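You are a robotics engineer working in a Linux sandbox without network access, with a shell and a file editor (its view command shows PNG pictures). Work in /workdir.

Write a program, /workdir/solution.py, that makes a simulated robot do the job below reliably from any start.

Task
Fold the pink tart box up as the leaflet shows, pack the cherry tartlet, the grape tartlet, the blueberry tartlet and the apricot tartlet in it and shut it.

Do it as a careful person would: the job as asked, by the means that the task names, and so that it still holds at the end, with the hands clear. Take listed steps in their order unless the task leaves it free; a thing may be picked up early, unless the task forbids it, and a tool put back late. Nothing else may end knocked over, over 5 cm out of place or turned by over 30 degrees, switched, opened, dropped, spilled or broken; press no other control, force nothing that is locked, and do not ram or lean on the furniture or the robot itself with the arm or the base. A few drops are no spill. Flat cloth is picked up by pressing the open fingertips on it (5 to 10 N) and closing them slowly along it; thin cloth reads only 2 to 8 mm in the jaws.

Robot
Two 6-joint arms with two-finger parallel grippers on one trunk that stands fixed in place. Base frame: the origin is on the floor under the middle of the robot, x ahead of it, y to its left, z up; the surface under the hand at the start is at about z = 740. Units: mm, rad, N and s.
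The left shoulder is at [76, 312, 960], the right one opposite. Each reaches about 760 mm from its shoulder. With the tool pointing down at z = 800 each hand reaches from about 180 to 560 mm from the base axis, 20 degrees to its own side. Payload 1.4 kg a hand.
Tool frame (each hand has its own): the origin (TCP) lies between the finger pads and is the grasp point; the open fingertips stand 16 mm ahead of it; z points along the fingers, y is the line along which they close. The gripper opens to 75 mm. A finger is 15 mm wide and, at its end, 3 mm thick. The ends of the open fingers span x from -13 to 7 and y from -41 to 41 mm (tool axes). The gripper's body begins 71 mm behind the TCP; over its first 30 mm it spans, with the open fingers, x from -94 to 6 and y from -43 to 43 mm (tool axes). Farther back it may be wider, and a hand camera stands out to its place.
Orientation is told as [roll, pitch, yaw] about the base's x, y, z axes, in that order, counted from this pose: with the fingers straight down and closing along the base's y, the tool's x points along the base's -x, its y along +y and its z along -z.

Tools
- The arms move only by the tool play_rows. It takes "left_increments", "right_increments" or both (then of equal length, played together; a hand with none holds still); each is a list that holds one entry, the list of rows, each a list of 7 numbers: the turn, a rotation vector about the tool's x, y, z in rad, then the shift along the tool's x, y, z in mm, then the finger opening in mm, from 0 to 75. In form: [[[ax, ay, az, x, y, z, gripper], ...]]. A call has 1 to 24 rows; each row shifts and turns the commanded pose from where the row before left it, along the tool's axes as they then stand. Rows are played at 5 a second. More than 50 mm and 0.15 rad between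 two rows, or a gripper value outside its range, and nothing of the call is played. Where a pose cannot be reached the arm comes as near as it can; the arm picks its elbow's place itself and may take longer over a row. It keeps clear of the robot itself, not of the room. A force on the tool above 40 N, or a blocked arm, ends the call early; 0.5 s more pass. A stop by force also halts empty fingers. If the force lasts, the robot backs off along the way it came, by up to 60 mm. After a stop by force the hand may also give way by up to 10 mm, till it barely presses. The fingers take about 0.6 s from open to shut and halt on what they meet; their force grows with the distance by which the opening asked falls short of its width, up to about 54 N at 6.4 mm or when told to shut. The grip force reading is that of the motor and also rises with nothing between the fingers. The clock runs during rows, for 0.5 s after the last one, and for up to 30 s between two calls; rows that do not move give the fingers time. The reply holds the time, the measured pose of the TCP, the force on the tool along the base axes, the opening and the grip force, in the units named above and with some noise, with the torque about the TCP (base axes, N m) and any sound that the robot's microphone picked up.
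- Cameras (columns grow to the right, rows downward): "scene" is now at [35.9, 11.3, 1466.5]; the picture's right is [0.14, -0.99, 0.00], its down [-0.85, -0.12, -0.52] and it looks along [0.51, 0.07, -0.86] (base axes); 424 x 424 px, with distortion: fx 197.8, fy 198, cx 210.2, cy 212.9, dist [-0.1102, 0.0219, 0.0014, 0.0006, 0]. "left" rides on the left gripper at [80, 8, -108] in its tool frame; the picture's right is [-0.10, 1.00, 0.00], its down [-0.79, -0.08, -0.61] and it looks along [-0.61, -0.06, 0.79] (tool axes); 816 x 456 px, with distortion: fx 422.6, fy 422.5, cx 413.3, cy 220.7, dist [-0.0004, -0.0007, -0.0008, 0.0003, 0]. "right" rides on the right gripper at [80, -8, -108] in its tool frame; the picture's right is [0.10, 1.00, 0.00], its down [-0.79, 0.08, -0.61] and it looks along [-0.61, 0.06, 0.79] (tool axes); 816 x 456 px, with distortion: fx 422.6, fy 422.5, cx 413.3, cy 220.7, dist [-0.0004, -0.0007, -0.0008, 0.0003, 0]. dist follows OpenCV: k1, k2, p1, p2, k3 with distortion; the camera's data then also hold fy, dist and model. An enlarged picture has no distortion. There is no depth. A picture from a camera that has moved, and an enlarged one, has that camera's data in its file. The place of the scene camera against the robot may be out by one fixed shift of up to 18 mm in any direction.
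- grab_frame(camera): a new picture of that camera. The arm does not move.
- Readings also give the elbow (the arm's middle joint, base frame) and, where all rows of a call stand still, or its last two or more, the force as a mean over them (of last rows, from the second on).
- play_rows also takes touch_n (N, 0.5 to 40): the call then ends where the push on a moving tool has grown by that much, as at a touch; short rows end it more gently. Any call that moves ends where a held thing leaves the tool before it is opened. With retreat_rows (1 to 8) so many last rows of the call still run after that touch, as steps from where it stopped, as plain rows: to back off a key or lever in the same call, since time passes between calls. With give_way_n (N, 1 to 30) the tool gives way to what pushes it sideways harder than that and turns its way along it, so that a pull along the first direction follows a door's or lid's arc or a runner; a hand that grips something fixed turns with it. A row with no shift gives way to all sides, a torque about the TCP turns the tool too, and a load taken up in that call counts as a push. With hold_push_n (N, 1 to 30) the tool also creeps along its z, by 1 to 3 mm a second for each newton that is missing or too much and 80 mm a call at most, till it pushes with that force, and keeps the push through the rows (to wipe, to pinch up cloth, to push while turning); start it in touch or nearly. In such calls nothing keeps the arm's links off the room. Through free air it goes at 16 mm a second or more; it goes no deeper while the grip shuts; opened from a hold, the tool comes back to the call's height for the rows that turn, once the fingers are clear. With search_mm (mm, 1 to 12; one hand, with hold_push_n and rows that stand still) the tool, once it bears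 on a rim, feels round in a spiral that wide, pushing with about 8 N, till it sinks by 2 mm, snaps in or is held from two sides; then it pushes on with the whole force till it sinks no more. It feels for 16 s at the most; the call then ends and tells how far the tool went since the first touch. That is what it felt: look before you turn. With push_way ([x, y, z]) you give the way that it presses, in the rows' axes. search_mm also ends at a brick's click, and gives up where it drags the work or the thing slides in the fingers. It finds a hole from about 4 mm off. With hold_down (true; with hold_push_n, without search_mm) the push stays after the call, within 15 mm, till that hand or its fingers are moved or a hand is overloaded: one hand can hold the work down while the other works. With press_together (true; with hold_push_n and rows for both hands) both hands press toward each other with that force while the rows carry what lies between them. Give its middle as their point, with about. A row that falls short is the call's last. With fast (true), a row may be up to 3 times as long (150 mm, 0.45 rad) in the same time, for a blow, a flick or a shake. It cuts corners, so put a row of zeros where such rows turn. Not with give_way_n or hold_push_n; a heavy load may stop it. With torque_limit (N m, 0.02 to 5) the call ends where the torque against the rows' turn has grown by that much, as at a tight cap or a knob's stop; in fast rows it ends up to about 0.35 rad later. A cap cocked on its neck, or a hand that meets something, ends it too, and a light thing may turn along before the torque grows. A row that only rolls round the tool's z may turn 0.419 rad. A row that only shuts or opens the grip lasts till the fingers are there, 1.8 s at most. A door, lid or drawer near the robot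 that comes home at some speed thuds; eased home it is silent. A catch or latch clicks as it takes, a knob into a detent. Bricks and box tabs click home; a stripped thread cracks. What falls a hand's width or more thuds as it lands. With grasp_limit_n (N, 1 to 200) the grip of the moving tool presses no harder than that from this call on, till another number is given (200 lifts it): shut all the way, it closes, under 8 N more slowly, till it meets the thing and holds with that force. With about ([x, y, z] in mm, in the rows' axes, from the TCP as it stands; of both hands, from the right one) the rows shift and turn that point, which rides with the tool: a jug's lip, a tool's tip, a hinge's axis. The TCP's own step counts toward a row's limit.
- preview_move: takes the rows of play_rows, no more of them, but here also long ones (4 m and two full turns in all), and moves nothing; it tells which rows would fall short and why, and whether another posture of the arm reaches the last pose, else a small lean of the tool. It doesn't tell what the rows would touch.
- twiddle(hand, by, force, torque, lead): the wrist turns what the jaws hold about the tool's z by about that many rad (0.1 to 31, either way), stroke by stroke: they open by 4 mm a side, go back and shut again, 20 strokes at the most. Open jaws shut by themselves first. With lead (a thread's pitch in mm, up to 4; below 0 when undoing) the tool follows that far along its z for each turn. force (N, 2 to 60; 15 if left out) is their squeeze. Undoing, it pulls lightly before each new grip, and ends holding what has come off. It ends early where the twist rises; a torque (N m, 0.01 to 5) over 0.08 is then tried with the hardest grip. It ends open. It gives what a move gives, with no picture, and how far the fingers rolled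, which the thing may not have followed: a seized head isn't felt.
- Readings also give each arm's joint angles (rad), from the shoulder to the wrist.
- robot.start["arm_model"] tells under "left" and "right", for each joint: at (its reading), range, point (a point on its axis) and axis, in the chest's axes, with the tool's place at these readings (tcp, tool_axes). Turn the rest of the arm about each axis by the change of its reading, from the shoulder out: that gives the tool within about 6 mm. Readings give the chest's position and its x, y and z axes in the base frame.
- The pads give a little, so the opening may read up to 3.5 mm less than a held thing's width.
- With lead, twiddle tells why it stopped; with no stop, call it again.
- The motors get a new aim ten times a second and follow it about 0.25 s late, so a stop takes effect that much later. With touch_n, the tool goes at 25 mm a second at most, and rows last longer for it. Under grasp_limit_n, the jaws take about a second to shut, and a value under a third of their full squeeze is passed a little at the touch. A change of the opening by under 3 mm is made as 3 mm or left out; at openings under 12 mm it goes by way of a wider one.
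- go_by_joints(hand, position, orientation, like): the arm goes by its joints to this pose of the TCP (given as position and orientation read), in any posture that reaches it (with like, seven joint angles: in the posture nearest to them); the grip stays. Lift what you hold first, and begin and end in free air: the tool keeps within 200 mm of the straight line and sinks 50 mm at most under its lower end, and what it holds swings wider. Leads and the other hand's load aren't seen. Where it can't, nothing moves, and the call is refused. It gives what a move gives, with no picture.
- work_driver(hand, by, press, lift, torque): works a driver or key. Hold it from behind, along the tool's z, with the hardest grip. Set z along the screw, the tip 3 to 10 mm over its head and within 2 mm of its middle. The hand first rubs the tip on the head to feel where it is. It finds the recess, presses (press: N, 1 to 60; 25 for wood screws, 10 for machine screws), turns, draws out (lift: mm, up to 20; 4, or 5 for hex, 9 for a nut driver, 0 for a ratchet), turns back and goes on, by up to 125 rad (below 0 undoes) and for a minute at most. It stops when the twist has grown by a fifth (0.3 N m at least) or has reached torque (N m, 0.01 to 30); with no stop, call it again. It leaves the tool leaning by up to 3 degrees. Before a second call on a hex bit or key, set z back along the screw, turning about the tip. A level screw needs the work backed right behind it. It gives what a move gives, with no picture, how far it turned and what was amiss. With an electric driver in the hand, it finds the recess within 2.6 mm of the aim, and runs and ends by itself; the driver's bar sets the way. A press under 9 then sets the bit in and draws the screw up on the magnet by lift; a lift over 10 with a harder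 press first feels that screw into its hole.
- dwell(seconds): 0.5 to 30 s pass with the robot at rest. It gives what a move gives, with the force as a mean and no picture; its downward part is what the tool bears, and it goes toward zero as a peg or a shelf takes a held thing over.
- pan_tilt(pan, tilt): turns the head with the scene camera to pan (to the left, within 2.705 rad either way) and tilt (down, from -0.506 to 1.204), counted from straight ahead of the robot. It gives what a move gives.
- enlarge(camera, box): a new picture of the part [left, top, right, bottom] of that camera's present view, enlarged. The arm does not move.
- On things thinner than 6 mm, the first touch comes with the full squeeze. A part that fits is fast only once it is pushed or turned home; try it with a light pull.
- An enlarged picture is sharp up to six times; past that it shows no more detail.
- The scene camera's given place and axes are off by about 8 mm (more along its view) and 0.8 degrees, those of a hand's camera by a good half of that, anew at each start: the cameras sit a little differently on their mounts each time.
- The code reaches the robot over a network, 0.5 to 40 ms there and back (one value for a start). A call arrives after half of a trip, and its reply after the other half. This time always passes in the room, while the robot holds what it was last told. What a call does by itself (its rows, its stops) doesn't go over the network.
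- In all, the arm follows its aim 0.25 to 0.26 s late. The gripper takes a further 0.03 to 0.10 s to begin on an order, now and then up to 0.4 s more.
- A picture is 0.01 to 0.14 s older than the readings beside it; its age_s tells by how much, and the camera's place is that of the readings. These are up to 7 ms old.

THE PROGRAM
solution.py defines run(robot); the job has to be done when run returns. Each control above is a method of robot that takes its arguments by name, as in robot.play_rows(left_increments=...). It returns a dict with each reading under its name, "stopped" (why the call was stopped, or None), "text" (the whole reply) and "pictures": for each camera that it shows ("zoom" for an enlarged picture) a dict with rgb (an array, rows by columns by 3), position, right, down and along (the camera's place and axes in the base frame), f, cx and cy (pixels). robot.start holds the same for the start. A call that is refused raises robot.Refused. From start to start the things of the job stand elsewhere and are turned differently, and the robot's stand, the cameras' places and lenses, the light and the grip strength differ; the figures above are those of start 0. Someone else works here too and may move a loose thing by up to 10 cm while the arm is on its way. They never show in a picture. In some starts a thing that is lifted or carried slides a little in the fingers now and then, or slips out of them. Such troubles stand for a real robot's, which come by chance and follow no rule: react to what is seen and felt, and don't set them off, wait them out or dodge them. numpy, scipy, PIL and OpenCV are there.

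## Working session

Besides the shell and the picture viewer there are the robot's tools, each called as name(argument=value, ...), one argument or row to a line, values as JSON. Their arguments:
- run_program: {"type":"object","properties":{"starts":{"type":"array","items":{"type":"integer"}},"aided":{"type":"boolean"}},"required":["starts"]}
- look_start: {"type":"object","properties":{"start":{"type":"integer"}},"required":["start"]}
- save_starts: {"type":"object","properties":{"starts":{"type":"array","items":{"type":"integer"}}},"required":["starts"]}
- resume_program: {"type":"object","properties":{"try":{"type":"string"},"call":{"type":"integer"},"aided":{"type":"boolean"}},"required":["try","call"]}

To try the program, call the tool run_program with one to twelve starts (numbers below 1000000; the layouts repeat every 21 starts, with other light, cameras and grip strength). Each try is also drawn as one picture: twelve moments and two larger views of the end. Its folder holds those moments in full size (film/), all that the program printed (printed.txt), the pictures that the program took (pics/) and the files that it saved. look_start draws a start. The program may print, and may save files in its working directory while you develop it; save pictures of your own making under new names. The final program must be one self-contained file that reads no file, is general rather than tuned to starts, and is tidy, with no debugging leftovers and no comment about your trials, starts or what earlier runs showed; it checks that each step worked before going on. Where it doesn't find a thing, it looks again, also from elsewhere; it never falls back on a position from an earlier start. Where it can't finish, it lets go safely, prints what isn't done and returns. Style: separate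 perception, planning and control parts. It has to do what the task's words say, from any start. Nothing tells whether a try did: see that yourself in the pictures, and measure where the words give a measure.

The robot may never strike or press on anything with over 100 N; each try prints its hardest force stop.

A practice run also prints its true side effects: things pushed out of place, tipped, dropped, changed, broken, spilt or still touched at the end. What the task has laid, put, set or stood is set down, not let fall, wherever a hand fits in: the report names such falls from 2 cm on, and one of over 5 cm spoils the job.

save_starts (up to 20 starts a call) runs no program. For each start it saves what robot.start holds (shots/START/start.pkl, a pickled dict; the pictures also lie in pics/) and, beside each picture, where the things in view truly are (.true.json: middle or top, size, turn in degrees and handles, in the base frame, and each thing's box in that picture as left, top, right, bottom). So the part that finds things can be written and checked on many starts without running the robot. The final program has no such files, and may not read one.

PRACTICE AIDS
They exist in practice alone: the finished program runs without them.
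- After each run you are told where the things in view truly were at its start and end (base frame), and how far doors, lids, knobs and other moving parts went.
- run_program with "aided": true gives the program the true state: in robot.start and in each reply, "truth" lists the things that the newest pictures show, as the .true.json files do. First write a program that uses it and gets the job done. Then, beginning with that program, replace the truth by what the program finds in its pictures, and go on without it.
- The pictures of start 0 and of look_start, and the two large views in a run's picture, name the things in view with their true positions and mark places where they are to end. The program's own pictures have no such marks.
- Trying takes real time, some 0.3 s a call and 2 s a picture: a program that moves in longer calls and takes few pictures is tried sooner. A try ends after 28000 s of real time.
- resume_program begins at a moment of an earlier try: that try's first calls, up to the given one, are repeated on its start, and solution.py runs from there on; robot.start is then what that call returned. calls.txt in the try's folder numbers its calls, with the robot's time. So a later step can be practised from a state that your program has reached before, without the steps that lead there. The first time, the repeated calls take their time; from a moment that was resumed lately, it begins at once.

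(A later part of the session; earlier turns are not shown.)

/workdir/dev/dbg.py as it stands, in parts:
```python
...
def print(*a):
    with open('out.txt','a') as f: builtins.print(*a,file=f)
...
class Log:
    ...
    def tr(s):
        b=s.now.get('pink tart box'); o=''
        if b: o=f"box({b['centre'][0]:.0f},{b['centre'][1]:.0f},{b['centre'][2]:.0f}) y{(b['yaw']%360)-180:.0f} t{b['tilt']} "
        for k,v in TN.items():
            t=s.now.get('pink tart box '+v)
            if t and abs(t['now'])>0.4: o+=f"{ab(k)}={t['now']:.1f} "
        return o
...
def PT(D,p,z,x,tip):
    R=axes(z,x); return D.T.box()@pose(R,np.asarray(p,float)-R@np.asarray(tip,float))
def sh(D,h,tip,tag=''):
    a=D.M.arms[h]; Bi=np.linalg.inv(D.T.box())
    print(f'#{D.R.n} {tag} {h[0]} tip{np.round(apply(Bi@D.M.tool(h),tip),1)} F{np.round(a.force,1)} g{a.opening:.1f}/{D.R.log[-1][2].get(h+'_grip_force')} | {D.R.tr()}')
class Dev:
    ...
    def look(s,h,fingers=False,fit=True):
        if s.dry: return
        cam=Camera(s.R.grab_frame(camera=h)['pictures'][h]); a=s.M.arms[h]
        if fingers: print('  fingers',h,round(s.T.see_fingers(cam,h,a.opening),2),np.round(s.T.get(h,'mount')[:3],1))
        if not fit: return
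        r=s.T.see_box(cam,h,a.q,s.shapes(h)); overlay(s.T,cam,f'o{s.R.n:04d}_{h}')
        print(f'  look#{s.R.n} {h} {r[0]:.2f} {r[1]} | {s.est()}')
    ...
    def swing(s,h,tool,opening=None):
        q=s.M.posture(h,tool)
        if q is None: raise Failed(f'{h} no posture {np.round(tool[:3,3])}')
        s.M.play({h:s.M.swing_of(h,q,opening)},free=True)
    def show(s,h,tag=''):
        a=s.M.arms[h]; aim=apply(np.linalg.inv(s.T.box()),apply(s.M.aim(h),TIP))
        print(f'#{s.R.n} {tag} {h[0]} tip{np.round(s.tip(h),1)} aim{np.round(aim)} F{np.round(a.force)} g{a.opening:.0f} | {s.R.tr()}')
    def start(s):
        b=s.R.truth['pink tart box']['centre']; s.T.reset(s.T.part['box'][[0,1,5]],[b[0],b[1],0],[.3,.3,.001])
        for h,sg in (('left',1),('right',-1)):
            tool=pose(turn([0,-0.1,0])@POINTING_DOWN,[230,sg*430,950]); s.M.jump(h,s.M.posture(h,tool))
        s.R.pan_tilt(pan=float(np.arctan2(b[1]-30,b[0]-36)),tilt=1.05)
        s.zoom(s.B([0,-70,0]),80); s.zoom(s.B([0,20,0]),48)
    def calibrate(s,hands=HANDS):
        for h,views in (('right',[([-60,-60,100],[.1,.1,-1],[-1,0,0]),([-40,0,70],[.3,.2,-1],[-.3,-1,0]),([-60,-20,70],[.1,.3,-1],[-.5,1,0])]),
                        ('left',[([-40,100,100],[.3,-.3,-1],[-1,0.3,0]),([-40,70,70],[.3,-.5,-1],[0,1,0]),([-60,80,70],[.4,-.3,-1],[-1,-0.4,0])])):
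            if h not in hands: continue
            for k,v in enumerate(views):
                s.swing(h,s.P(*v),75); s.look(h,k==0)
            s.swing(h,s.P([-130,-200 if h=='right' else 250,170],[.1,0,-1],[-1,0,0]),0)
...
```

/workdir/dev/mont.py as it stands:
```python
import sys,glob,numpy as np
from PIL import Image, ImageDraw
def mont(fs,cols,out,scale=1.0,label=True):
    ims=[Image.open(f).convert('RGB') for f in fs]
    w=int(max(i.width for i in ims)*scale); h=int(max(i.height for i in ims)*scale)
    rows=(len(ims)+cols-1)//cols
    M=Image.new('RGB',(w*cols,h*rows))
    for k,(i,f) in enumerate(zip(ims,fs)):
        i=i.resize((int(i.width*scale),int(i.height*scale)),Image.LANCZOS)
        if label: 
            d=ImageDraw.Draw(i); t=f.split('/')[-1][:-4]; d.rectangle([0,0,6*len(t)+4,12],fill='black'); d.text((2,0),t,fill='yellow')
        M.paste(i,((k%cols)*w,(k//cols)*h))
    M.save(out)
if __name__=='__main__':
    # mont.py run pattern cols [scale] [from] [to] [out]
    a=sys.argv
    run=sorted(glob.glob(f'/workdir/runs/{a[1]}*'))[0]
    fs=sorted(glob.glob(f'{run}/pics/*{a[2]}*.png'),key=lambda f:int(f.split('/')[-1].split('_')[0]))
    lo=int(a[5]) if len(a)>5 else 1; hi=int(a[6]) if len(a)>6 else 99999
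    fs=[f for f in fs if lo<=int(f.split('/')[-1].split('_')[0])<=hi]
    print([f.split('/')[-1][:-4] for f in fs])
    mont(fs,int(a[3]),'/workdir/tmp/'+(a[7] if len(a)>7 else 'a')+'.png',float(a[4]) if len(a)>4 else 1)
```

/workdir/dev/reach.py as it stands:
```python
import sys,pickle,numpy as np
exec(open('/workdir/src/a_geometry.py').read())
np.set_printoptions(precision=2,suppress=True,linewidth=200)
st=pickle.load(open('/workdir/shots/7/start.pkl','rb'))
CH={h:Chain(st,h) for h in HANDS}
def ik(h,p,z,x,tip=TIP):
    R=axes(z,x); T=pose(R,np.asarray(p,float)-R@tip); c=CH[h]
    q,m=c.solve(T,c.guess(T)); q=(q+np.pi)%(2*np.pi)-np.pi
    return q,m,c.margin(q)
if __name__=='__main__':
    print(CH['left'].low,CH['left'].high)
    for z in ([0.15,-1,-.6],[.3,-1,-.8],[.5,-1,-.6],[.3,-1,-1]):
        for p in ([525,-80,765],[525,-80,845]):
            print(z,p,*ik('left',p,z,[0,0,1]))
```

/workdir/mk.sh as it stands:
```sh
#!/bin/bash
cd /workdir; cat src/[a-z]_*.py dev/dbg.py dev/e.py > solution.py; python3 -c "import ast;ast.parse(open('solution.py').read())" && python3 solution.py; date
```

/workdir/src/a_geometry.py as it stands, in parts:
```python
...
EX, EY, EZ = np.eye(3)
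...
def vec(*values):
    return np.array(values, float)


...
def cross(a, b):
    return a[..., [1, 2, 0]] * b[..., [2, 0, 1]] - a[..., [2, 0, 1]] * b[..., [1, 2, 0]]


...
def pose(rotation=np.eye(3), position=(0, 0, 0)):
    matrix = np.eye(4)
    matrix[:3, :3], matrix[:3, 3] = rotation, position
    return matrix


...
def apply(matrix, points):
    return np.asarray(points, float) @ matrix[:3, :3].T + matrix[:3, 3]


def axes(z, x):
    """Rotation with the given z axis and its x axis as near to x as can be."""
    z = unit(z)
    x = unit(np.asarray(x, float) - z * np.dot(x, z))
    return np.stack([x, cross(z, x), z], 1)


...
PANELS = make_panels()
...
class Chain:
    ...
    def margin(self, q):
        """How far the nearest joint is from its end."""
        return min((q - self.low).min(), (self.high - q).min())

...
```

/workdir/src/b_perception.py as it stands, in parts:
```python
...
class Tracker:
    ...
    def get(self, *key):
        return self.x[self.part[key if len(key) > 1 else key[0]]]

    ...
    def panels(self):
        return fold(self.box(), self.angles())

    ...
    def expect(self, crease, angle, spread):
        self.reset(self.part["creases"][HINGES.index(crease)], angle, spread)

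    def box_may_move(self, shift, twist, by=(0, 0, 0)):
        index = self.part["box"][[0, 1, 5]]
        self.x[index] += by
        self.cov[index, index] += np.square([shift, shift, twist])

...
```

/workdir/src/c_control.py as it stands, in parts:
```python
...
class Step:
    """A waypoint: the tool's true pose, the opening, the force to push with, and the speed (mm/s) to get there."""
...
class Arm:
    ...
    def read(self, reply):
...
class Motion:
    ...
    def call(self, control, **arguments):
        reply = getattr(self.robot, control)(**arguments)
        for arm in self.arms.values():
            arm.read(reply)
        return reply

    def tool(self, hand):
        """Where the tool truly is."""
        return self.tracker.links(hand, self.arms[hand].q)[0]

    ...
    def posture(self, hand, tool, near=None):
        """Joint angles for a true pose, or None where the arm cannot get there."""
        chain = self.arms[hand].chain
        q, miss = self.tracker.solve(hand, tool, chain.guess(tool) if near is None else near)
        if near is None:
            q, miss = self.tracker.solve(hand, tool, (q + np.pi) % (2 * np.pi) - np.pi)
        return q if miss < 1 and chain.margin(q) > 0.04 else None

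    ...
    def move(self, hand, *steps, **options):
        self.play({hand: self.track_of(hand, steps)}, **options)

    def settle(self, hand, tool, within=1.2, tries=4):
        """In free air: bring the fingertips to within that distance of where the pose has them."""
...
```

run_program(
  starts=[7],
  aided=true,
)

```text
start 7: the program ran to its end; ended at 72 s after 46 calls; force stops 0; side effects: none; picture: runs/016_start7/film.png
truly, at the start (base frame, mm): pink tart box middle [360.0, -191.0, 742.0], turned 180.0 degrees; cherry tartlet middle [369.0, 180.0, 762.0], turned 80.0 degrees; pink tart box inside top [360.0, -193.0, 743.0], turned 180.0 degrees; grape tartlet middle [383.0, 265.0, 762.0], turned 103.0 degrees; blueberry tartlet middle [270.0, 197.0, 762.0], turned 126.0 degrees; apricot tartlet middle [285.0, 282.0, 762.0], turned 149.0 degrees; pink tart box front wall middle [360.0, -80.0, 741.0], turned to 0.0 degrees (shut 90.0, open 0.0); pink tart box wall top middle [360.0, -52.0, 741.0], turned to -0.0 degrees (shut 90.0, open 0.0); pink tart box inner wall middle [360.0, -25.0, 741.0], turned to -0.0 degrees (shut 90.0, open 0.0); pink tart box right front ear middle [254.0, -79.0, 741.0], turned to 0.0 degrees (shut 90.0, open 0.0); pastry board middle [327.0, 231.0, 746.0], turned 80.0 degrees; pink tart box right side middle [254.0, -191.0, 742.0], turned to -0.0 degrees (shut 90.0, open 0.0); pink tart box left front ear middle [466.0, -79.0, 741.0], turned to 0.0 degrees (shut 90.0, open 0.0); pink tart box left side middle [466.0, -191.0, 742.0], turned to -0.0 degrees (shut 90.0, open 0.0); pink tart box back wall middle [360.0, -303.0, 742.0], turned to -0.0 degrees (shut 90.0, open 0.0); pink tart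 box right back ear middle [254.0, -302.0, 742.0], turned to -0.0 degrees (shut 90.0, open 0.0)
truly, at the end (base frame, mm): pink tart box middle [357.0, -192.0, 741.0], turned -180.0 degrees; cherry tartlet middle [369.0, 180.0, 762.0], turned 80.0 degrees; pink tart box inside top [357.0, -194.0, 743.0], turned -180.0 degrees; grape tartlet middle [383.0, 265.0, 762.0], turned 103.0 degrees; blueberry tartlet middle [270.0, 197.0, 762.0], turned 126.0 degrees; apricot tartlet middle [285.0, 282.0, 762.0], turned 149.0 degrees; pink tart box left front ear middle [463.0, -80.0, 742.0], turned to 0.0 degrees (shut 90.0, open 0.0); pink tart box left side middle [464.0, -192.0, 742.0], turned to 0.1 degrees (shut 90.0, open 0.0); pink tart box left back ear middle [463.0, -303.0, 742.0], turned to 0.0 degrees (shut 90.0, open 0.0); pink tart box back wall middle [357.0, -303.0, 742.0], turned to 0.0 degrees (shut 90.0, open 0.0); pink tart box front wall middle [357.0, -81.0, 742.0], turned to 0.0 degrees (shut 90.0, open 0.0); pink tart box wall top middle [357.0, -53.0, 742.0], turned to 0.0 degrees (shut 90.0, open 0.0); pink tart box inner wall middle [357.0, -25.0, 742.0], turned to 0.0 degrees (shut 90.0, open 0.0); pink tart box right side middle [251.0, -192.0, 742.0], turned to 0.0 degrees (shut 90.0, open 0.0); box leaflet middle [635.0, -296.0, 873.0], turned -94.0 degrees; pink tart box left lid wing middle [453.0, -412.0, 742.0], turned to 0.0 degrees (shut 90.0, open 0.0)
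truly, parts that move: pink tart box front wall turns from 90 (shut) to 0 (open) degrees: 0 at the start, 0 to 0 on the way, 0 at the end; pink tart box wall top turns from 90 (shut) to 0 (open) degrees: -0 at the start, -0 to -0 on the way, 0 at the end; pink tart box inner wall turns from 90 (shut) to 0 (open) degrees: -0 at the start, -0 to -0 on the way, 0 at the end; pink tart box right front ear turns from 90 (shut) to 0 (open) degrees: 0 at the start, 0 to 0 on the way, 0 at the end; pink tart box right side turns from 90 (shut) to 0 (open) degrees: -0 at the start, -0 to -0 on the way, 0 at the end; pink tart box left front ear turns from 90 (shut) to 0 (open) degrees: 0 at the start, 0 to 0 on the way, 0 at the end; pink tart box left side turns from 90 (shut) to 0 (open) degrees: -0 at the start, -0 to 8.7 on the way, 0.1 at the end; pink tart box back wall turns from 90 (shut) to 0 (open) degrees: -0 at the start, -0 to -0 on the way, 0 at the end
```

```bash
cd /workdir && tail -n +19 runs/016*/out.txt; python3 dev/mont.py 016 zoom 3 0.6 20
```

```text
 [  0.     0.     0.     1.  ]]
  look#27 left 0.00 0 | est(360.0,-191.0) y-0.0 
  look#29 right 0.95 60 | est(360.0,-191.0) y-0.0 
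#33  r tip[ 70.3 -29.9   9.2] F[-0.2 -0.4 -2.5] g66.1/0.1 | box(360,-191,742) y0 t0 
#34  r tip[ 75.9 -26.7   3.1] F[-5.7 -0.1 24.4] g65.5/0.2 | box(360,-191,741) y0 t0 
#34  r tip[141.8 -26.1   0. ] F[-5.7 -0.1 24.4] g65.5/0.2 | box(360,-191,741) y0 t0 
#37  r tip[ 79.1 -27.2   3.5] F[ 3.3 -0.3 20.2] g53.5/7.6 | box(363,-191,741) y0 t0 FS=0.7 
#37  r tip[132.6 -26.8   1.4] F[ 3.3 -0.3 20.2] g53.5/7.6 | box(363,-191,741) y0 t0 FS=0.7 
#39 5 r tip[ 80.  -26.3   4.1] F[ 2.5 -0.2 18.4] g50.4/7.4 | box(362,-191,741) y0 t0 FS=8.7 
     B [130.1 -25.8   9.1] [-0.07, 0.67, 0.16]
#41 12 r tip[ 83.5 -27.1   4. ] F[ 1.4  0.2 19.5] g36.0/0.0 | box(361,-191,741) y0 t0 
     B [118.7 -27.3  11.6] [-0.09, 0.11, 0.06]
#43  r tip[ 57.3 -31.    7. ] F[ 3.7  0.7 -2.8] g74.5/0.1 | box(357,-192,741) y0 t0 
#44  r tip[ 41.8 -29.8  70.3] F[ 4.2  0.9 -1.1] g74.5/0.1 | box(357,-192,741) y0 t0 
#45  r tip[ 39.  -30.2  70.7] F[ 3.9  0.2 -1. ] g74.5/0.1 | box(357,-192,741) y0 t0 
['043_zoom', '046_zoom', '048_zoom', '050_zoom']
```

```bash
cd /workdir && python3 dev/mont.py 016 _ 2 0.9 36 50
```

```text
['042_left', '043_zoom', '046_zoom', '048_zoom', '050_zoom']
```

View /workdir/tmp/a.png

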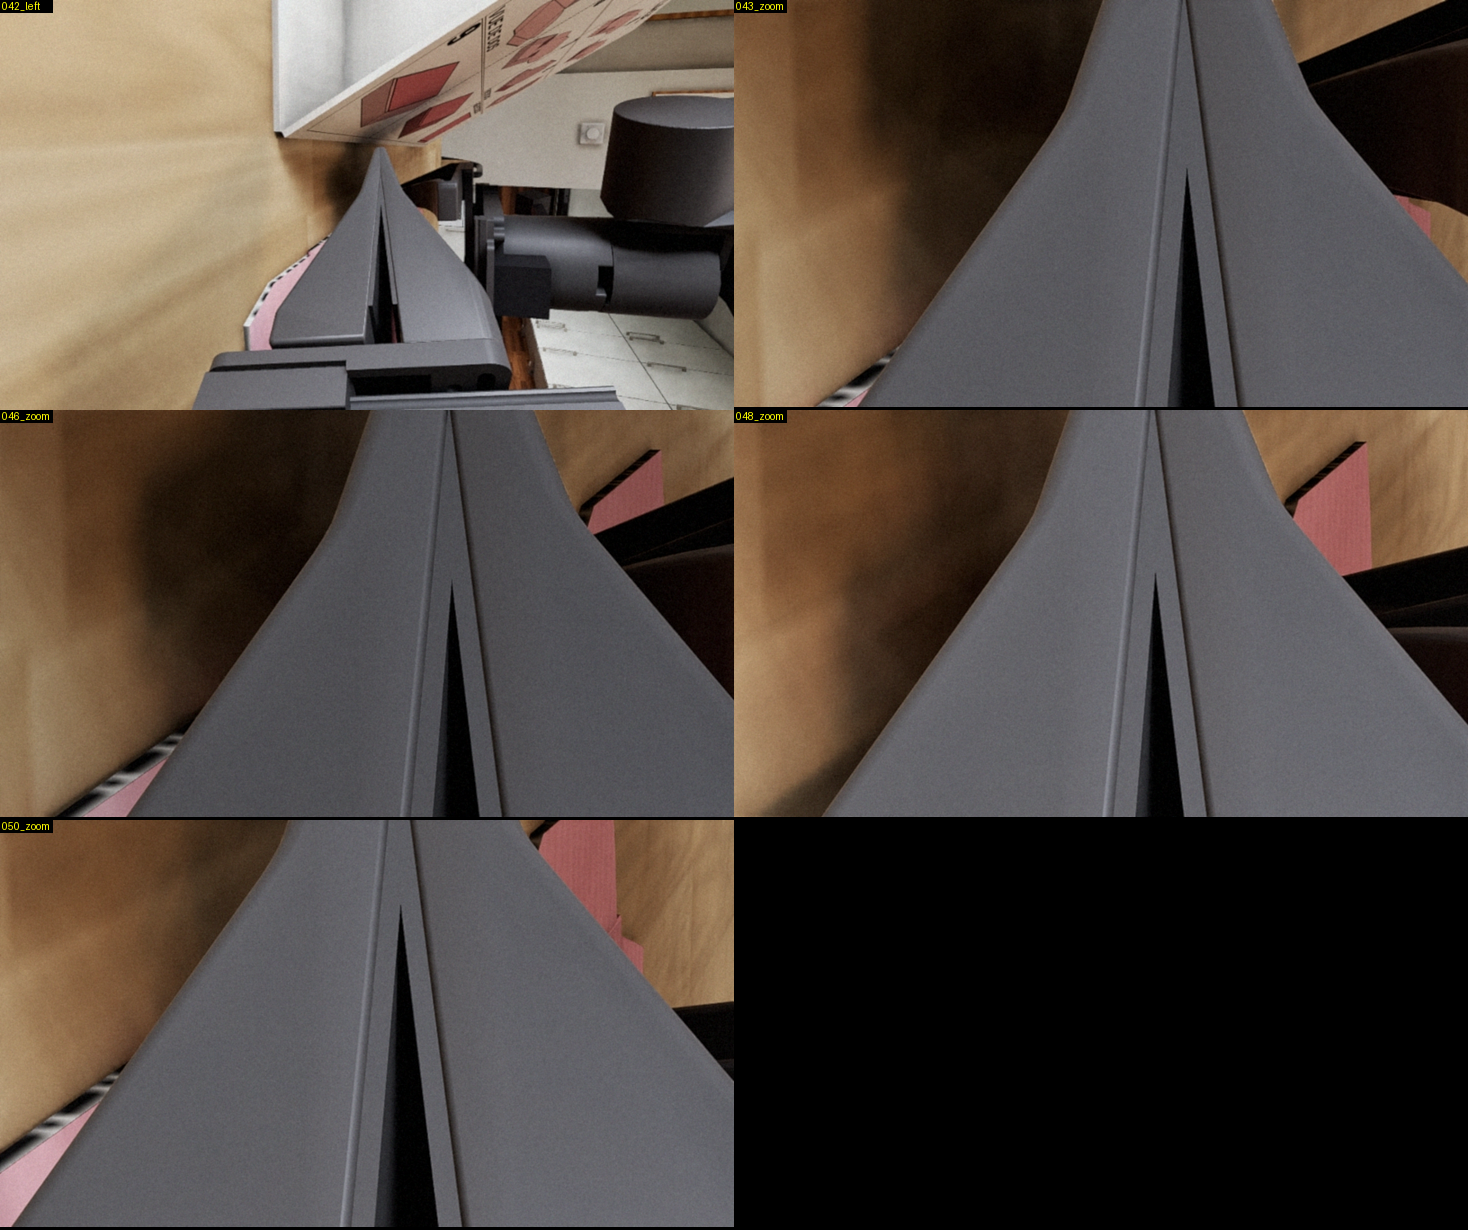

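```bash
cd /workdir && cat > dev/e.py <<'EOF'
def hinge_frame(D,name,at):
    """x: outwards over the flat child, y: along the crease, z: up; origin on the table under the crease"""
    p=PANELS[name]; out=cross(p.axis,EZ); o=p.pivot*[1,1,0]+np.abs(p.axis)*at
    return D.T.panels()[p.parent]@pose(axes(EZ,out),o)
def pinch(D,h,name,at,width,mode,N,top,F=16):
    M=D.M
    def P(phi,w,X,zz):
        r=np.radians(phi); R=axes([np.sin(r),0,-np.cos(r)],[0,sg,0]); return hinge_frame(D,name,at)@pose(R,vec(X,0,zz)-R@A(w))
    A=lambda w: vec(3,-sg*w/2,15)
    best=[]
    for sg in (1,-1):
        qs=[M.posture(h,P(phi,60,-10,3)) for phi in (0,top)]
        best.append(-1 if any(q is None for q in qs) else min(M.arms[h].chain.margin(q) for q in qs))
    sg=(1,-1)[int(np.argmax(best))]
    def st(tag):
        a=M.arms[h]; Hi=np.linalg.inv(hinge_frame(D,name,at))@M.tool(h); w=a.opening
        print(f'#{D.R.n} {tag} A{np.round(apply(Hi,A(w)),1)} B{np.round(apply(Hi,A(-w)),1)} F{np.round(a.force)} g{w:.1f}/{D.R.log[-1][2].get(h+"_grip_force")} | {D.R.tr()}')
    print('==',name,mode,N,sg,np.round(best,2))
    a0=11 if mode=='fixed' else 20; w0=min(75,width+a0+6)
    D.swing(h,P(-3,w0,-a0,60),w0); D.look(h)
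    M.move(h,Step(P(-3,w0,-a0,14),speed=60),free=True); D.look(h); M.settle(h,P(-3,w0,-a0,10),2,2)
    dn=[0,0,-N]
    M.move(h,Step(P(-3.5,w0,-a0,4),speed=20),Step(P(-3.5,w0,-a0,4),push=dn,point=A(w0-15),rows=3)); st('down')
    if mode=='fixed':
        M.move(h,Step(P(-3.5,w0-6,-a0+3,4),0,push=dn,point=A(w0-15),rows=7),grasp_limit_n=F); st('shut'); w=M.arms[h].opening
        X=apply(np.linalg.inv(hinge_frame(D,name,at))@M.tool(h),A(w))[0]
        M.move(h,Step(P(top,w,X,5),push=dn,point=A(w),rows=6)); st('up')
    else:
        w=w0-6; X=-a0+3
        M.move(h,Step(P(-3.5,w,X,4),w,push=dn,point=A(w0-15),rows=3),grasp_limit_n=200); st('near')
        steps=[]
        for k,phi in enumerate([-3,*np.linspace(3,top,5)]):
            w-=3.05; X+=3
            steps.append(Step(P(phi,w,X,4.5),w,push=dn,point=A(w),speed=500))
        M.move(h,*steps); st('up')
    w=M.arms[h].opening
    M.move(h,Step(P(top,w,X,5),push=[0,0,-3],point=A(w),rows=1),Step(P(top,w,X-2,14),75,point=A(w),rows=4),Step(P(top/2,75,X-15,80),75,speed=80),grasp_limit_n=200); st('off')
    D.T.box_may_move(4,0.02); D.T.expect(name,0.25,0.25); D.look(h); print('      ',D.R.tr())
def exp(D):
    M=D.M; D.start(); D.calibrate(['right'])
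    first=D.R.truth['cherry tartlet']['centre'][0]<365
    modes=[('fixed',22),('slide',12)]
    for k,(name,at,width) in enumerate((('far side',0,49),('near side',0,49),('far wing',-230,41),('near wing',-230,41),('flap',0,41.5))):
        pinch(D,'right',name,at,width,*modes[(k+first)%2],36)
EOF
./mk.sh; python3 dev/dry.py 0 7; grep == tmp/dry/out.txt
```

```text
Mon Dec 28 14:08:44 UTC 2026
0 FAILED the right arm cannot reach [ 429. -188.  772.] [41, 847, 892, 883, 738, 697] pinch(D,'right',name,at,width,*modes[(k+first)%2],36)
7 ok 91 s
== far side fixed 22 1 [-1 -1]
== near side slide 12 -1 [-1.    0.26]
== far wing fixed 22 1 [-1 -1]
== near wing slide 12 1 [ 0.32 -1.  ]
== flap fixed 22 1 [ 0.24 -1.  ]
```

```bash
cd /workdir && cat > /tmp/t.py <<'EOF'
import sys; sys.path.insert(0,'/workdir/dev')
from reach import *
for phi in (0,20,30,36,45):
    r=np.radians(phi)
    for s in (1,-1): print(phi,s,*ik('right',[435,-191,743],[np.sin(r),0,-np.cos(r)],[0,s,0],vec(3,-s*30,15)))
EOF
python3 /tmp/t.py
```

```text
0 1 [0.15 0.78 1.66 0.7  1.57 1.72] 0.0021843309770214385 0.33718113163217067
0 -1 [ 0.37  0.86  1.51  0.77  1.57 -1.2 ] 0.00014281626810505512 0.7646555836394187
20 1 [0.18 0.55 2.13 0.12 1.63 1.74] 0.0005200533350614247 0.3199926545565126
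20 -1 [ 0.43  0.63  1.98  0.22  1.71 -1.17] 8.071897549526084e-06 0.8942347660636816
30 1 [ 0.2   0.49  2.32 -0.19  1.67  1.74] 0.0006785670880217238 0.31780197520573195
30 -1 [ 0.47  0.57  2.17 -0.07  1.8  -1.16] 2.826996411300105e-05 0.8841809011590325
36 1 [ 0.21  0.49  2.43 -0.39  1.69  1.74] 0.0011681983570222194 0.3194064730060133
36 -1 [ 0.49  0.56  2.27 -0.26  1.85 -1.16] 8.15181376717829e-05 0.7810825194191917
45 1 [ 0.23  0.53  2.57 -0.73  1.73  1.73] 0.0073380422134842254 0.32696208270525196
45 -1 [ 0.53  0.58  2.41 -0.56  1.93 -1.18] 0.0014111619487208896 0.6473274039821462
```

```bash
cd /workdir && sed -i 's/out=cross(p.axis,EZ)/out=cross(EZ,p.axis)/' dev/e.py; ./mk.sh; python3 dev/dry.py 0 7; grep == tmp/dry/out.txt
```

```text
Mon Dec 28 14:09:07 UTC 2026
0 ok 91 s
7 ok 92 s
== far side fixed 22 -1 [0.32 0.77]
== near side slide 12 1 [0.4  0.19]
== far wing fixed 22 1 [0.77 0.28]
== near wing slide 12 -1 [0.14 0.38]
== flap fixed 22 -1 [-1.    0.85]
```

run_program(
  starts=[0,7],
  aided=true,
)

```text
start 0: the program crashed; ended at 40 s after 30 calls; force stops 0; side effects: none; picture: runs/017_start0/film.png
truly, at the start (base frame, mm): pink tart box middle [360.0, -191.0, 742.0], turned 180.0 degrees; cherry tartlet middle [362.0, 165.0, 762.0], turned -51.0 degrees; pink tart box inside top [360.0, -193.0, 743.0], turned 180.0 degrees; grape tartlet middle [415.0, 98.0, 762.0], turned -28.0 degrees; blueberry tartlet middle [440.0, 228.0, 762.0], turned -5.0 degrees; apricot tartlet middle [494.0, 160.0, 762.0], turned 18.0 degrees; pink tart box front wall middle [360.0, -80.0, 741.0], turned to 0.0 degrees (shut 90.0, open 0.0); pink tart box right front ear middle [254.0, -79.0, 741.0], turned to 0.0 degrees (shut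 90.0, open 0.0); pink tart box wall top middle [360.0, -52.0, 741.0], turned to -0.0 degrees (shut 90.0, open 0.0); pink tart box right side middle [254.0, -191.0, 742.0], turned to -0.0 degrees (shut 90.0, open 0.0); pink tart box inner wall middle [360.0, -25.0, 741.0], turned to -0.0 degrees (shut 90.0, open 0.0); pink tart box left front ear middle [466.0, -79.0, 741.0], turned to 0.0 degrees (shut 90.0, open 0.0); pink tart box left side middle [466.0, -191.0, 742.0], turned to -0.0 degrees (shut 90.0, open 0.0); pink tart box back wall middle [360.0, -303.0, 742.0], turned to -0.0 degrees (shut 90.0, open 0.0); pink tart box right back ear middle [254.0, -302.0, 742.0], turned to -0.0 degrees (shut 90.0, open 0.0); pink tart box left back ear middle [466.0, -302.0, 742.0], turned to -0.0 degrees (shut 90.0, open 0.0)
truly, at the end (base frame, mm): pink tart box middle [362.0, -192.0, 742.0], turned 180.0 degrees; cherry tartlet middle [362.0, 165.0, 762.0], turned -51.0 degrees; pink tart box inside top [362.0, -193.0, 743.0], turned 180.0 degrees; grape tartlet middle [415.0, 98.0, 762.0], turned -28.0 degrees; blueberry tartlet middle [440.0, 228.0, 762.0], turned -5.0 degrees; apricot tartlet middle [494.0, 160.0, 762.0], turned 18.0 degrees; pink tart box right side middle [256.0, -191.0, 742.0], turned to 0.0 degrees (shut 90.0, open 0.0); pink tart box right front ear middle [256.0, -79.0, 742.0], turned to 0.0 degrees (shut 90.0, open 0.0); pink tart box right back ear middle [256.0, -302.0, 742.0], turned to 0.0 degrees (shut 90.0, open 0.0); pink tart box front wall middle [362.0, -80.0, 742.0], turned to 0.0 degrees (shut 90.0, open 0.0); pink tart box back wall middle [361.0, -303.0, 741.0], turned to -0.0 degrees (shut 90.0, open 0.0); pink tart box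 wall top middle [362.0, -52.0, 742.0], turned to 0.0 degrees (shut 90.0, open 0.0); pink tart box inner wall middle [363.0, -25.0, 742.0], turned to -0.0 degrees (shut 90.0, open 0.0); pink tart box left side middle [468.0, -192.0, 742.0], turned to 0.6 degrees (shut 90.0, open 0.0); pink tart box right lid wing middle [265.0, -412.0, 742.0], turned to 0.0 degrees (shut 90.0, open 0.0); pink tart box left front ear middle [468.0, -80.0, 742.0], turned to 0.0 degrees (shut 90.0, open 0.0)
truly, parts that move: pink tart box front wall turns from 90 (shut) to 0 (open) degrees: 0 at the start, 0 to 0 on the way, 0 at the end; pink tart box right front ear turns from 90 (shut) to 0 (open) degrees: 0 at the start, 0 to 0 on the way, 0 at the end; pink tart box wall top turns from 90 (shut) to 0 (open) degrees: -0 at the start, -0 to -0 on the way, 0 at the end; pink tart box right side turns from 90 (shut) to 0 (open) degrees: -0 at the start, -0 to -0 on the way, 0 at the end; pink tart box inner wall turns from 90 (shut) to 0 (open) degrees: -0 at the start, -0 to -0 on the way, -0 at the end; pink tart box left front ear turns from 90 (shut) to 0 (open) degrees: 0 at the start, 0 to 0 on the way, 0 at the end; pink tart box left side turns from 90 (shut) to 0 (open) degrees: -0 at the start, -0 to 0.6 on the way, 0.6 at the end; pink tart box back wall turns from 90 (shut) to 0 (open) degrees: -0 at the start, -0 to -0 on the way, -0 at the end
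Traceback (most recent call last):
  File "solution.py", line 847, in run
    try: exp(Dev(R))
         ~~~^^^^^^^^
  File "solution.py", line 892, in exp
    pinch(D,'right',name,at,width,*modes[(k+first)%2],36)
    ~~~~~^^^^^^^^^^^^^^^^^^^^^^^^^^^^^^^^^^^^^^^^^^^^^^^^
  File "solution.py", line 871, in pinch
    M.move(h,Step(P(-3.5,w0,-a0,4),speed=20),Step(P(-3.5,w0,-a0,4),push=dn,point=A(w0-15),rows=3)); st('down')
    ~~~~~~^^^^^^^^^^^^^^^^^^^^^^^^^^^^^^^^^^^^^^^^^^^^^^^^^^^^^^^^^^^^^^^^^^^^^^^^^^^^^^^^^^^^^^^^
  File "solution.py", line 738, in move
    self.play({hand: self.track_of(hand, steps)}, **options)
    ~~~~~~~~~^^^^^^^^^^^^^^^^^^^^^^^^^^^^^^^^^^^^^^^^^^^^^^^
  File "solution.py", line 732, in play
    raise Failed(f"a move was cut short ({reply['stopped'] or short[0]})")
<run_path>.Failed: a move was cut short (right hand out of reach, approached as far as the arm can: row 4 (row 4: the arm would meet the robot's body; short by 7.0 mm and 0.035 rad))

start 7: the program ran to its end; ended at 110 s after 68 calls; force stops 0; side effects: none; picture: runs/017_start7/film.png
truly, at the start (base frame, mm): pink tart box middle [360.0, -191.0, 742.0], turned 180.0 degrees; cherry tartlet middle [369.0, 180.0, 762.0], turned 80.0 degrees; pink tart box inside top [360.0, -193.0, 743.0], turned 180.0 degrees; grape tartlet middle [383.0, 265.0, 762.0], turned 103.0 degrees; blueberry tartlet middle [270.0, 197.0, 762.0], turned 126.0 degrees; apricot tartlet middle [285.0, 282.0, 762.0], turned 149.0 degrees; pink tart box front wall middle [360.0, -80.0, 741.0], turned to 0.0 degrees (shut 90.0, open 0.0); pink tart box wall top middle [360.0, -52.0, 741.0], turned to -0.0 degrees (shut 90.0, open 0.0); pink tart box inner wall middle [360.0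, -25.0, 741.0], turned to -0.0 degrees (shut 90.0, open 0.0); pink tart box right front ear middle [254.0, -79.0, 741.0], turned to 0.0 degrees (shut 90.0, open 0.0); pastry board middle [327.0, 231.0, 746.0], turned 80.0 degrees; pink tart box right side middle [254.0, -191.0, 742.0], turned to -0.0 degrees (shut 90.0, open 0.0); pink tart box left front ear middle [466.0, -79.0, 741.0], turned to 0.0 degrees (shut 90.0, open 0.0); pink tart box left side middle [466.0, -191.0, 742.0], turned to -0.0 degrees (shut 90.0, open 0.0); pink tart box back wall middle [360.0, -303.0, 742.0], turned to -0.0 degrees (shut 90.0, open 0.0); pink tart box right back ear middle [254.0, -302.0, 742.0], turned to -0.0 degrees (shut 90.0, open 0.0)
truly, at the end (base frame, mm): pink tart box middle [344.0, -156.0, 742.0], turned 178.0 degrees; cherry tartlet middle [369.0, 180.0, 762.0], turned 80.0 degrees; pink tart box inside top [344.0, -158.0, 743.0], turned 178.0 degrees; grape tartlet middle [383.0, 265.0, 762.0], turned 103.0 degrees; blueberry tartlet middle [270.0, 197.0, 762.0], turned 126.0 degrees; apricot tartlet middle [285.0, 282.0, 762.0], turned 149.0 degrees; pink tart box lid flap middle [335.0, -474.0, 745.0], turned to 10.1 degrees (shut 90.0, open 0.0); pink tart box lid middle [338.0, -373.0, 742.0], turned to -0.0 degrees (shut 90.0, open 0.0); pink tart box left lid wing middle [433.0, -379.0, 746.0], turned to 12.5 degrees (shut 90.0, open 0.0); pink tart box right lid wing middle [242.0, -374.0, 742.0], turned to 0.6 degrees (shut 90.0, open 0.0); pink tart box back wall middle [341.0, -267.0, 742.0], turned to 0.0 degrees (shut 90.0, open 0.0); pink tart box left back ear middle [446.0, -270.0, 747.0], turned to 0.0 degrees (shut 90.0, open 0.0); pink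 tart box right back ear middle [235.0, -264.0, 742.0], turned to 0.0 degrees (shut 90.0, open 0.0); pastry board middle [327.0, 231.0, 746.0], turned 80.0 degrees; box leaflet middle [635.0, -296.0, 873.0], turned -94.0 degrees; pink tart box left side middle [450.0, -159.0, 747.0], turned to 11.9 degrees (shut 90.0, open 0.0)
truly, parts that move: pink tart box front wall turns from 90 (shut) to 0 (open) degrees: 0 at the start, 0 to 0 on the way, 0 at the end; pink tart box wall top turns from 90 (shut) to 0 (open) degrees: -0 at the start, -0 to -0 on the way, -0 at the end; pink tart box inner wall turns from 90 (shut) to 0 (open) degrees: -0 at the start, -0 to -0 on the way, -0 at the end; pink tart box right front ear turns from 90 (shut) to 0 (open) degrees: 0 at the start, 0 to 0 on the way, 0 at the end; pink tart box right side turns from 90 (shut) to 0 (open) degrees: -0 at the start, -0 to 0.7 on the way, 0.7 at the end; pink tart box left front ear turns from 90 (shut) to 0 (open) degrees: 0 at the start, 0 to 0 on the way, 0 at the end; pink tart box left side turns from 90 (shut) to 0 (open) degrees: -0 at the start, -0 to 11.9 on the way, 11.9 at the end; pink tart box back wall turns from 90 (shut) to 0 (open) degrees: -0 at the start, -0.1 to -0 on the way, 0 at the end
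```

```bash
cd /workdir && for r in runs/017*; do tail -n +7 $r/out.txt | grep -v "look#.*right 0.[89]. [0-9]* | est([0-9.,-]*) y[-0-9.]* $"; done
```

```text
== far side slide 12 -1 [0.27 0.7 ]
#20 down A[-17.6   2.8   3.5] B[57.2  2.2 -0.4] F[-4. -1. 13.] g74.9/0.1 | box(360,-191,742) y0 t0 
#21 near A[-12.1   2.7   2.3] B[56.6  2.1 -0.6] F[-5. -0. 12.] g68.8/0.1 | box(360,-191,741) y0 t0 
#22 up A[-11.6   2.5   3.4] B[30.5  3.3 31.1] F[-2.  2. 13.] g50.4/0.1 | box(362,-192,741) y0 t0 FS=0.6 
#23 off A[-6.1  2.2 82.8] B[ 64.4   2.3 108.1] F[-4. -1.  1.] g74.9/0.0 | box(362,-192,742) y0 t0 FS=0.6 
       box(362,-192,742) y0 t0 FS=0.6 
== near side fixed 22 1 [0.52 0.14]
== far side fixed 22 -1 [0.29 0.75]
#20 down A[-7.3  3.   2.9] B[58.1  2.8 -0. ] F[-6. -1. 24.] g65.5/0.1 | box(360,-191,741) y0 t0 
#21 shut A[-2.5  3.5  3. ] B[51.7  3.2  0.2] F[-4.  0. 24.] g54.2/15.5 | box(364,-191,741) y0 t0 
#22 up A[-4.5  0.6  3.2] B[24.8  0.6 22.9] F[ 4. -1. 14.] g35.3/0.0 | box(362,-191,741) y0 t0 FS=11.9 
#23 off A[-5.7  3.9 84.9] B[ 64.3   3.8 111.4] F[-4. -1.  1.] g74.9/0.1 | box(355,-193,742) y0 t0 FS=11.9 
  look#24 right 0.90 81 | est(355.8,-192.5) y0.5 FS=12
       box(355,-193,742) y0 t0 FS=11.9 
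== near side slide 12 1 [0.39 0.18]
  look#26 right 0.83 88 | est(354.8,-192.6) y0.5 FS=12
  look#28 right 0.86 60 | est(354.7,-192.5) y0.5 FS=12
#31 down A[-19.7   1.2   5.4] B[54.7  1.8  1.2] F[ 2. -2. 20.] g74.5/0.0 | box(355,-193,742) y0 t0 FS=11.9 
#32 near A[-13.6   1.2   4.2] B[54.5  1.8  1.2] F[ 1. -2. 19.] g68.2/0.1 | box(355,-193,742) y0 t0 FS=11.9 
#33 up A[-13.   -0.7   5.1] B[28.9 -0.8 32.4] F[-0. -1. 15.] g50.0/0.0 | box(354,-193,741) y1 t0 NS=0.7 FS=11.9 
#34 off A[-17.2  -1.5  82. ] B[ 54.2  -1.  104.7] F[4. 2. 2.] g74.9/0.1 | box(354,-193,742) y1 t0 NS=0.7 FS=11.9 
  look#35 right 0.89 81 | est(351.6,-192.6) y0.3 FS=12 NS=1
       box(354,-193,742) y1 t0 NS=0.7 FS=11.9 
== far wing fixed 22 1 [0.76 0.3 ]
  look#38 right 0.93 55 | est(352.5,-192.4) y0.6 FS=12 NS=1
  look#40 right 0.96 50 | est(352.5,-192.5) y0.6 FS=12 NS=1
#43 down A[-10.   -0.7   3.1] B[47.3  0.  -0.1] F[-4.  1. 21.] g57.4/0.1 | box(354,-193,742) y1 t0 FS=11.9 
#44 shut A[-3.8 -1.2  2.7] B[43.8 -0.5 -0.1] F[-3.  1. 22.] g47.6/11.9 | box(356,-193,742) y1 t0 FS=11.9 
#45 up A[-2.7 -0.5  3.3] B[17.  -0.2 16.5] F[ 6.  2. 13.] g23.8/0.1 | box(355,-193,742) y0 t0 NS=0.7 FS=11.9 FW=12.8 
#46 off A[-16.2  -2.6  81.4] B[ 54.8  -2.9 105.3] F[-5.  2.  0.] g74.9/0.0 | box(349,-190,742) y-2 t0 FS=11.9 FW=12.5 
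  look#47 right 0.33 14 | est(354.8,-190.3) y-0.9 FS=12 FW=14 NS=1
       box(349,-190,742) y-2 t0 FS=11.9 FW=12.5 
== near wing slide 12 -1 [0.18 0.37]
  look#49 right 0.94 61 | est(349.3,-191.0) y-2.6 FS=12 FW=11 NS=1
  look#51 right 0.87 45 | est(348.9,-191.1) y-2.6 FS=12 FW=11 NS=1
#54 down A[-17.6   0.9   5.2] B[49.1  0.   1.8] F[ 1.  0. 17.] g66.8/0.2 | box(349,-190,742) y-2 t0 NS=0.7 FS=11.9 FW=12.5 
#55 near A[-12.4  -0.    4.3] B[48.7 -0.6  1.8] F[ 0. -0. 19.] g61.2/2.2 | box(349,-190,742) y-3 t0 NS=0.7 FS=11.9 FW=12.5 
#56 up A[-5.3  1.2  5.3] B[28.6  1.2 28.8] F[-2.  1. 13.] g41.3/0.0 | box(349,-191,742) y-2 t0 NS=0.7 FS=11.9 FW=12.5 
#57 off A[-17.1   3.7  82.1] B[ 54.4   3.6 104.5] F[ 4. -1. -1.] g74.9/0.1 | box(350,-191,742) y-2 t0 NS=0.7 FS=11.9 FW=12.5 
  look#58 right 0.92 44 | est(347.5,-191.6) y-1.8 FS=12 FW=11 NS=1 NW=1
       box(350,-191,742) y-2 t0 NS=0.7 FS=11.9 FW=12.5 
== flap fixed 22 -1 [-1.    0.86]
  look#60 right 0.88 76 | est(349.1,-190.8) y-2.0 FS=11 FW=12 NS=1 NW=2
  look#62 right 0.92 69 | est(349.1,-190.7) y-1.9 FS=11 FW=12 NS=1 NW=2
#64 down A[-10.    0.8   3.4] B[48.3  0.5  0.5] F[-3.  5. 22.] g58.4/0.1 | box(350,-191,742) y-2 t0 NS=0.7 FS=11.9 FW=12.5 
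#65 shut A[-6.4  1.1  3.3] B[44.7  0.8  0.6] F[-2.  3. 24.] g51.1/12.1 | box(350,-195,742) y-2 t0 NS=0.7 FS=11.9 FW=12.5 
#66 up A[1.8 1.5 4.8] B[31.3  1.  26.7] F[ 0.  0. 22.] g36.8/16.7 | box(350,-192,742) y-2 t0 NS=0.7 FS=11.9 flap=40.4 NW=0.5 FW=12.5 
#67 off A[-16.1   4.   81.6] B[ 54.6   3.5 106.4] F[ 1.  1. -3.] g74.9/0.0 | box(344,-156,742) y-2 t0 FS=11.9 flap=10.1 NW=0.6 FW=12.5 
  look#68 right 0.02 1 | est(349.9,-190.1) y-1.7 flap=14 FS=11 FW=12 NS=1 NW=2
       box(344,-156,742) y-2 t0 FS=11.9 flap=10.1 NW=0.6 FW=12.5 
```

```bash
cd /workdir && python3 - <<'EOF'
s=open('dev/e.py').read()
s=s[:s.index('def exp(D)')]
s=s.replace("Step(P(top,w,X,5),push=[0,0,-3],point=A(w),rows=1),Step(P(top,w,X-2,14),75,point=A(w),rows=4),Step(P(top/2,75,X-15,80),75,speed=80)","Step(P(top,w,X,6),point=A(w),rows=1),Step(P(top,w,X,16),point=A(w)),Step(P(top,w,X,18),min(75,w+20),point=A(w),rows=3),Step(P(top/2,75,X-15,80),75,speed=80)")
s+='''
def exp(D):
    M=D.M; D.start(); D.calibrate()
    name='far side'; now=lambda: D.R.truth['pink tart box left side']['now']
    pinch(D,'right',name,-30,49,'fixed',22,36)
    L=([.1,-.9,-1],[-1,.1,0])
    D.swing('left',D.P([-30,70,60],*L),0); D.look('left')
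    M.move('left',Step(D.P([-30,70,12],*L),speed=60),Step(D.P([-30,70,3],*L),speed=25),Step(D.P([-30,70,3],*L),push=[0,0,-15],rows=3)); D.show('left')
    tip=vec(3,2.4,15); h='right'
    def P(r,th,tilt=-8,down=0):
        t=np.radians(th); k=np.radians(tilt); return PT(D,[81.5+r*np.cos(t),-30,1.5+r*np.sin(t)-down],[np.sin(k),0,-np.cos(k)],[0,1,0],vec(3,-2.4,15))
    M.move(h,Step(P(70,45),0))
    for top in (45,70,90,110,130,150,170):
        th=now(); print('from',th)
        M.move(h,Step(P(75,max(th,30)),0),Step(P(62,th-8 if th>12 else 3),speed=60))
        steps=[]
        for a in np.arange(th,top+.1,(top-th)/np.ceil((top-th)/10)):
            r=np.radians(a); f=(3 if a<45 else 1)*vec(-np.cos(r),0,-np.sin(r))*(a<70)+1*vec(-np.sin(r),0,np.cos(r))
            steps.append(Step(P(48 if a<60 else 42,a-(0 if a<60 else 4),down=7 if a<60 else 0),push=f,speed=40))
        M.move(h,*steps); sh(D,h,tip,top)
        M.call('dwell',seconds=1); sh(D,h,tip,top)
        back=[Step(P(44,a),speed=60) for a in np.arange(top-15,max(top-100,20),-15)]
        M.move(h,*back,Step(P(75,max(top-100,30)),speed=60)); sh(D,h,tip,'off')
        M.call('dwell',seconds=5); sh(D,h,tip,'off')
    D.look('left',fit=False)
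    M.call('dwell',seconds=30); sh(D,h,tip,'off')
'''
open('dev/e.py','w').write(s)
EOF
./mk.sh; python3 dev/dry.py 7
```

```text
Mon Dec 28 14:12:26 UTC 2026
7 FAILED the right arm cannot reach [ 495. -224.  806.] [41, 847, 898, 738, 697] M.move(h,Step(P(70,45),0))
```

```bash
cd /workdir && sed -i 's/\[np.sin(k),0,-np.cos(k)\],\[0,1,0\],vec(3,-2.4,15))/[np.sin(k),0,-np.cos(k)],[0,-1,0],tip)/; s/r\*np.cos(t),-30,/r*np.cos(t),-55,/' dev/e.py; ./mk.sh; python3 dev/dry.py 7
```

```text
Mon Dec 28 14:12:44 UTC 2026
7 ok 101 s
```

run_program(
  starts=[7],
  aided=true,
)

```text
start 7: the program ran to its end; ended at 187 s after 72 calls; force stops 0; side effects: tart box is still touched; picture: runs/018_start7/film.png
truly, at the start (base frame, mm): pink tart box middle [360.0, -191.0, 742.0], turned 180.0 degrees; cherry tartlet middle [369.0, 180.0, 762.0], turned 80.0 degrees; pink tart box inside top [360.0, -193.0, 743.0], turned 180.0 degrees; grape tartlet middle [383.0, 265.0, 762.0], turned 103.0 degrees; blueberry tartlet middle [270.0, 197.0, 762.0], turned 126.0 degrees; apricot tartlet middle [285.0, 282.0, 762.0], turned 149.0 degrees; pink tart box front wall middle [360.0, -80.0, 741.0], turned to 0.0 degrees (shut 90.0, open 0.0); pink tart box wall top middle [360.0, -52.0, 741.0], turned to -0.0 degrees (shut 90.0, open 0.0); pink tart box inner wall middle [360.0, -25.0, 741.0], turned to -0.0 degrees (shut 90.0, open 0.0); pink tart box right front ear middle [254.0, -79.0, 741.0], turned to 0.0 degrees (shut 90.0, open 0.0); pastry board middle [327.0, 231.0, 746.0], turned 80.0 degrees; pink tart box right side middle [254.0, -191.0, 742.0], turned to -0.0 degrees (shut 90.0, open 0.0); pink tart box left front ear middle [466.0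, -79.0, 741.0], turned to 0.0 degrees (shut 90.0, open 0.0); pink tart box left side middle [466.0, -191.0, 742.0], turned to -0.0 degrees (shut 90.0, open 0.0); pink tart box back wall middle [360.0, -303.0, 742.0], turned to -0.0 degrees (shut 90.0, open 0.0); pink tart box right back ear middle [254.0, -302.0, 742.0], turned to -0.0 degrees (shut 90.0, open 0.0)
truly, at the end (base frame, mm): pink tart box middle [349.0, -200.0, 741.0], turned 173.0 degrees; cherry tartlet middle [369.0, 180.0, 762.0], turned 80.0 degrees; pink tart box inside top [349.0, -202.0, 743.0], turned 173.0 degrees; blueberry tartlet middle [270.0, 197.0, 762.0], turned 126.0 degrees; apricot tartlet middle [285.0, 282.0, 762.0], turned 149.0 degrees; pink tart box front wall middle [364.0, -90.0, 742.0], turned to 0.2 degrees (shut 90.0, open 0.0); pink tart box wall top middle [367.0, -62.0, 742.0], turned to -0.0 degrees (shut 90.0, open 0.0); pink tart box right front ear middle [259.0, -75.0, 742.0], turned to 0.2 degrees (shut 90.0, open 0.0); pink tart box left side middle [454.0, -214.0, 744.0], turned to 6.9 degrees (shut 90.0, open 0.0); pink tart box inner wall middle [371.0, -35.0, 742.0], turned to -0.0 degrees (shut 90.0, open 0.0); pink tart box right side middle [244.0, -186.0, 742.0], turned to 0.0 degrees (shut 90.0, open 0.0); pink tart box left back ear middle [440.0, -324.0, 744.0], turned to 0.0 degrees (shut 90.0, open 0.0); pink tart box left front ear middle [469.0, -103.0, 744.0], turned to 0.0 degrees (shut 90.0, open 0.0); box leaflet middle [635.0, -296.0, 873.0], turned -94.0 degrees; pink tart box back wall middle [335.0, -311.0, 741.0], turned to -0.0 degrees (shut 90.0, open 0.0); pink tart box right back ear middle [230.0, -296.0, 742.0], turned to 0.0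 degrees (shut 90.0, open 0.0)
truly, parts that move: pink tart box front wall turns from 90 (shut) to 0 (open) degrees: 0 at the start, 0 to 0.2 on the way, 0.2 at the end; pink tart box wall top turns from 90 (shut) to 0 (open) degrees: -0 at the start, -0 to -0 on the way, -0 at the end; pink tart box inner wall turns from 90 (shut) to 0 (open) degrees: -0 at the start, -0 to -0 on the way, -0 at the end; pink tart box right front ear turns from 90 (shut) to 0 (open) degrees: 0 at the start, 0 to 0.2 on the way, 0.2 at the end; pink tart box right side turns from 90 (shut) to 0 (open) degrees: -0 at the start, -0 to -0 on the way, 0 at the end; pink tart box left front ear turns from 90 (shut) to 0 (open) degrees: 0 at the start, 0 to 0 on the way, 0 at the end; pink tart box left side turns from 90 (shut) to 0 (open) degrees: -0 at the start, -0 to 6.9 on the way, 6.9 at the end; pink tart box back wall turns from 90 (shut) to 0 (open) degrees: -0 at the start, -0 to -0 on the way, -0 at the end
```

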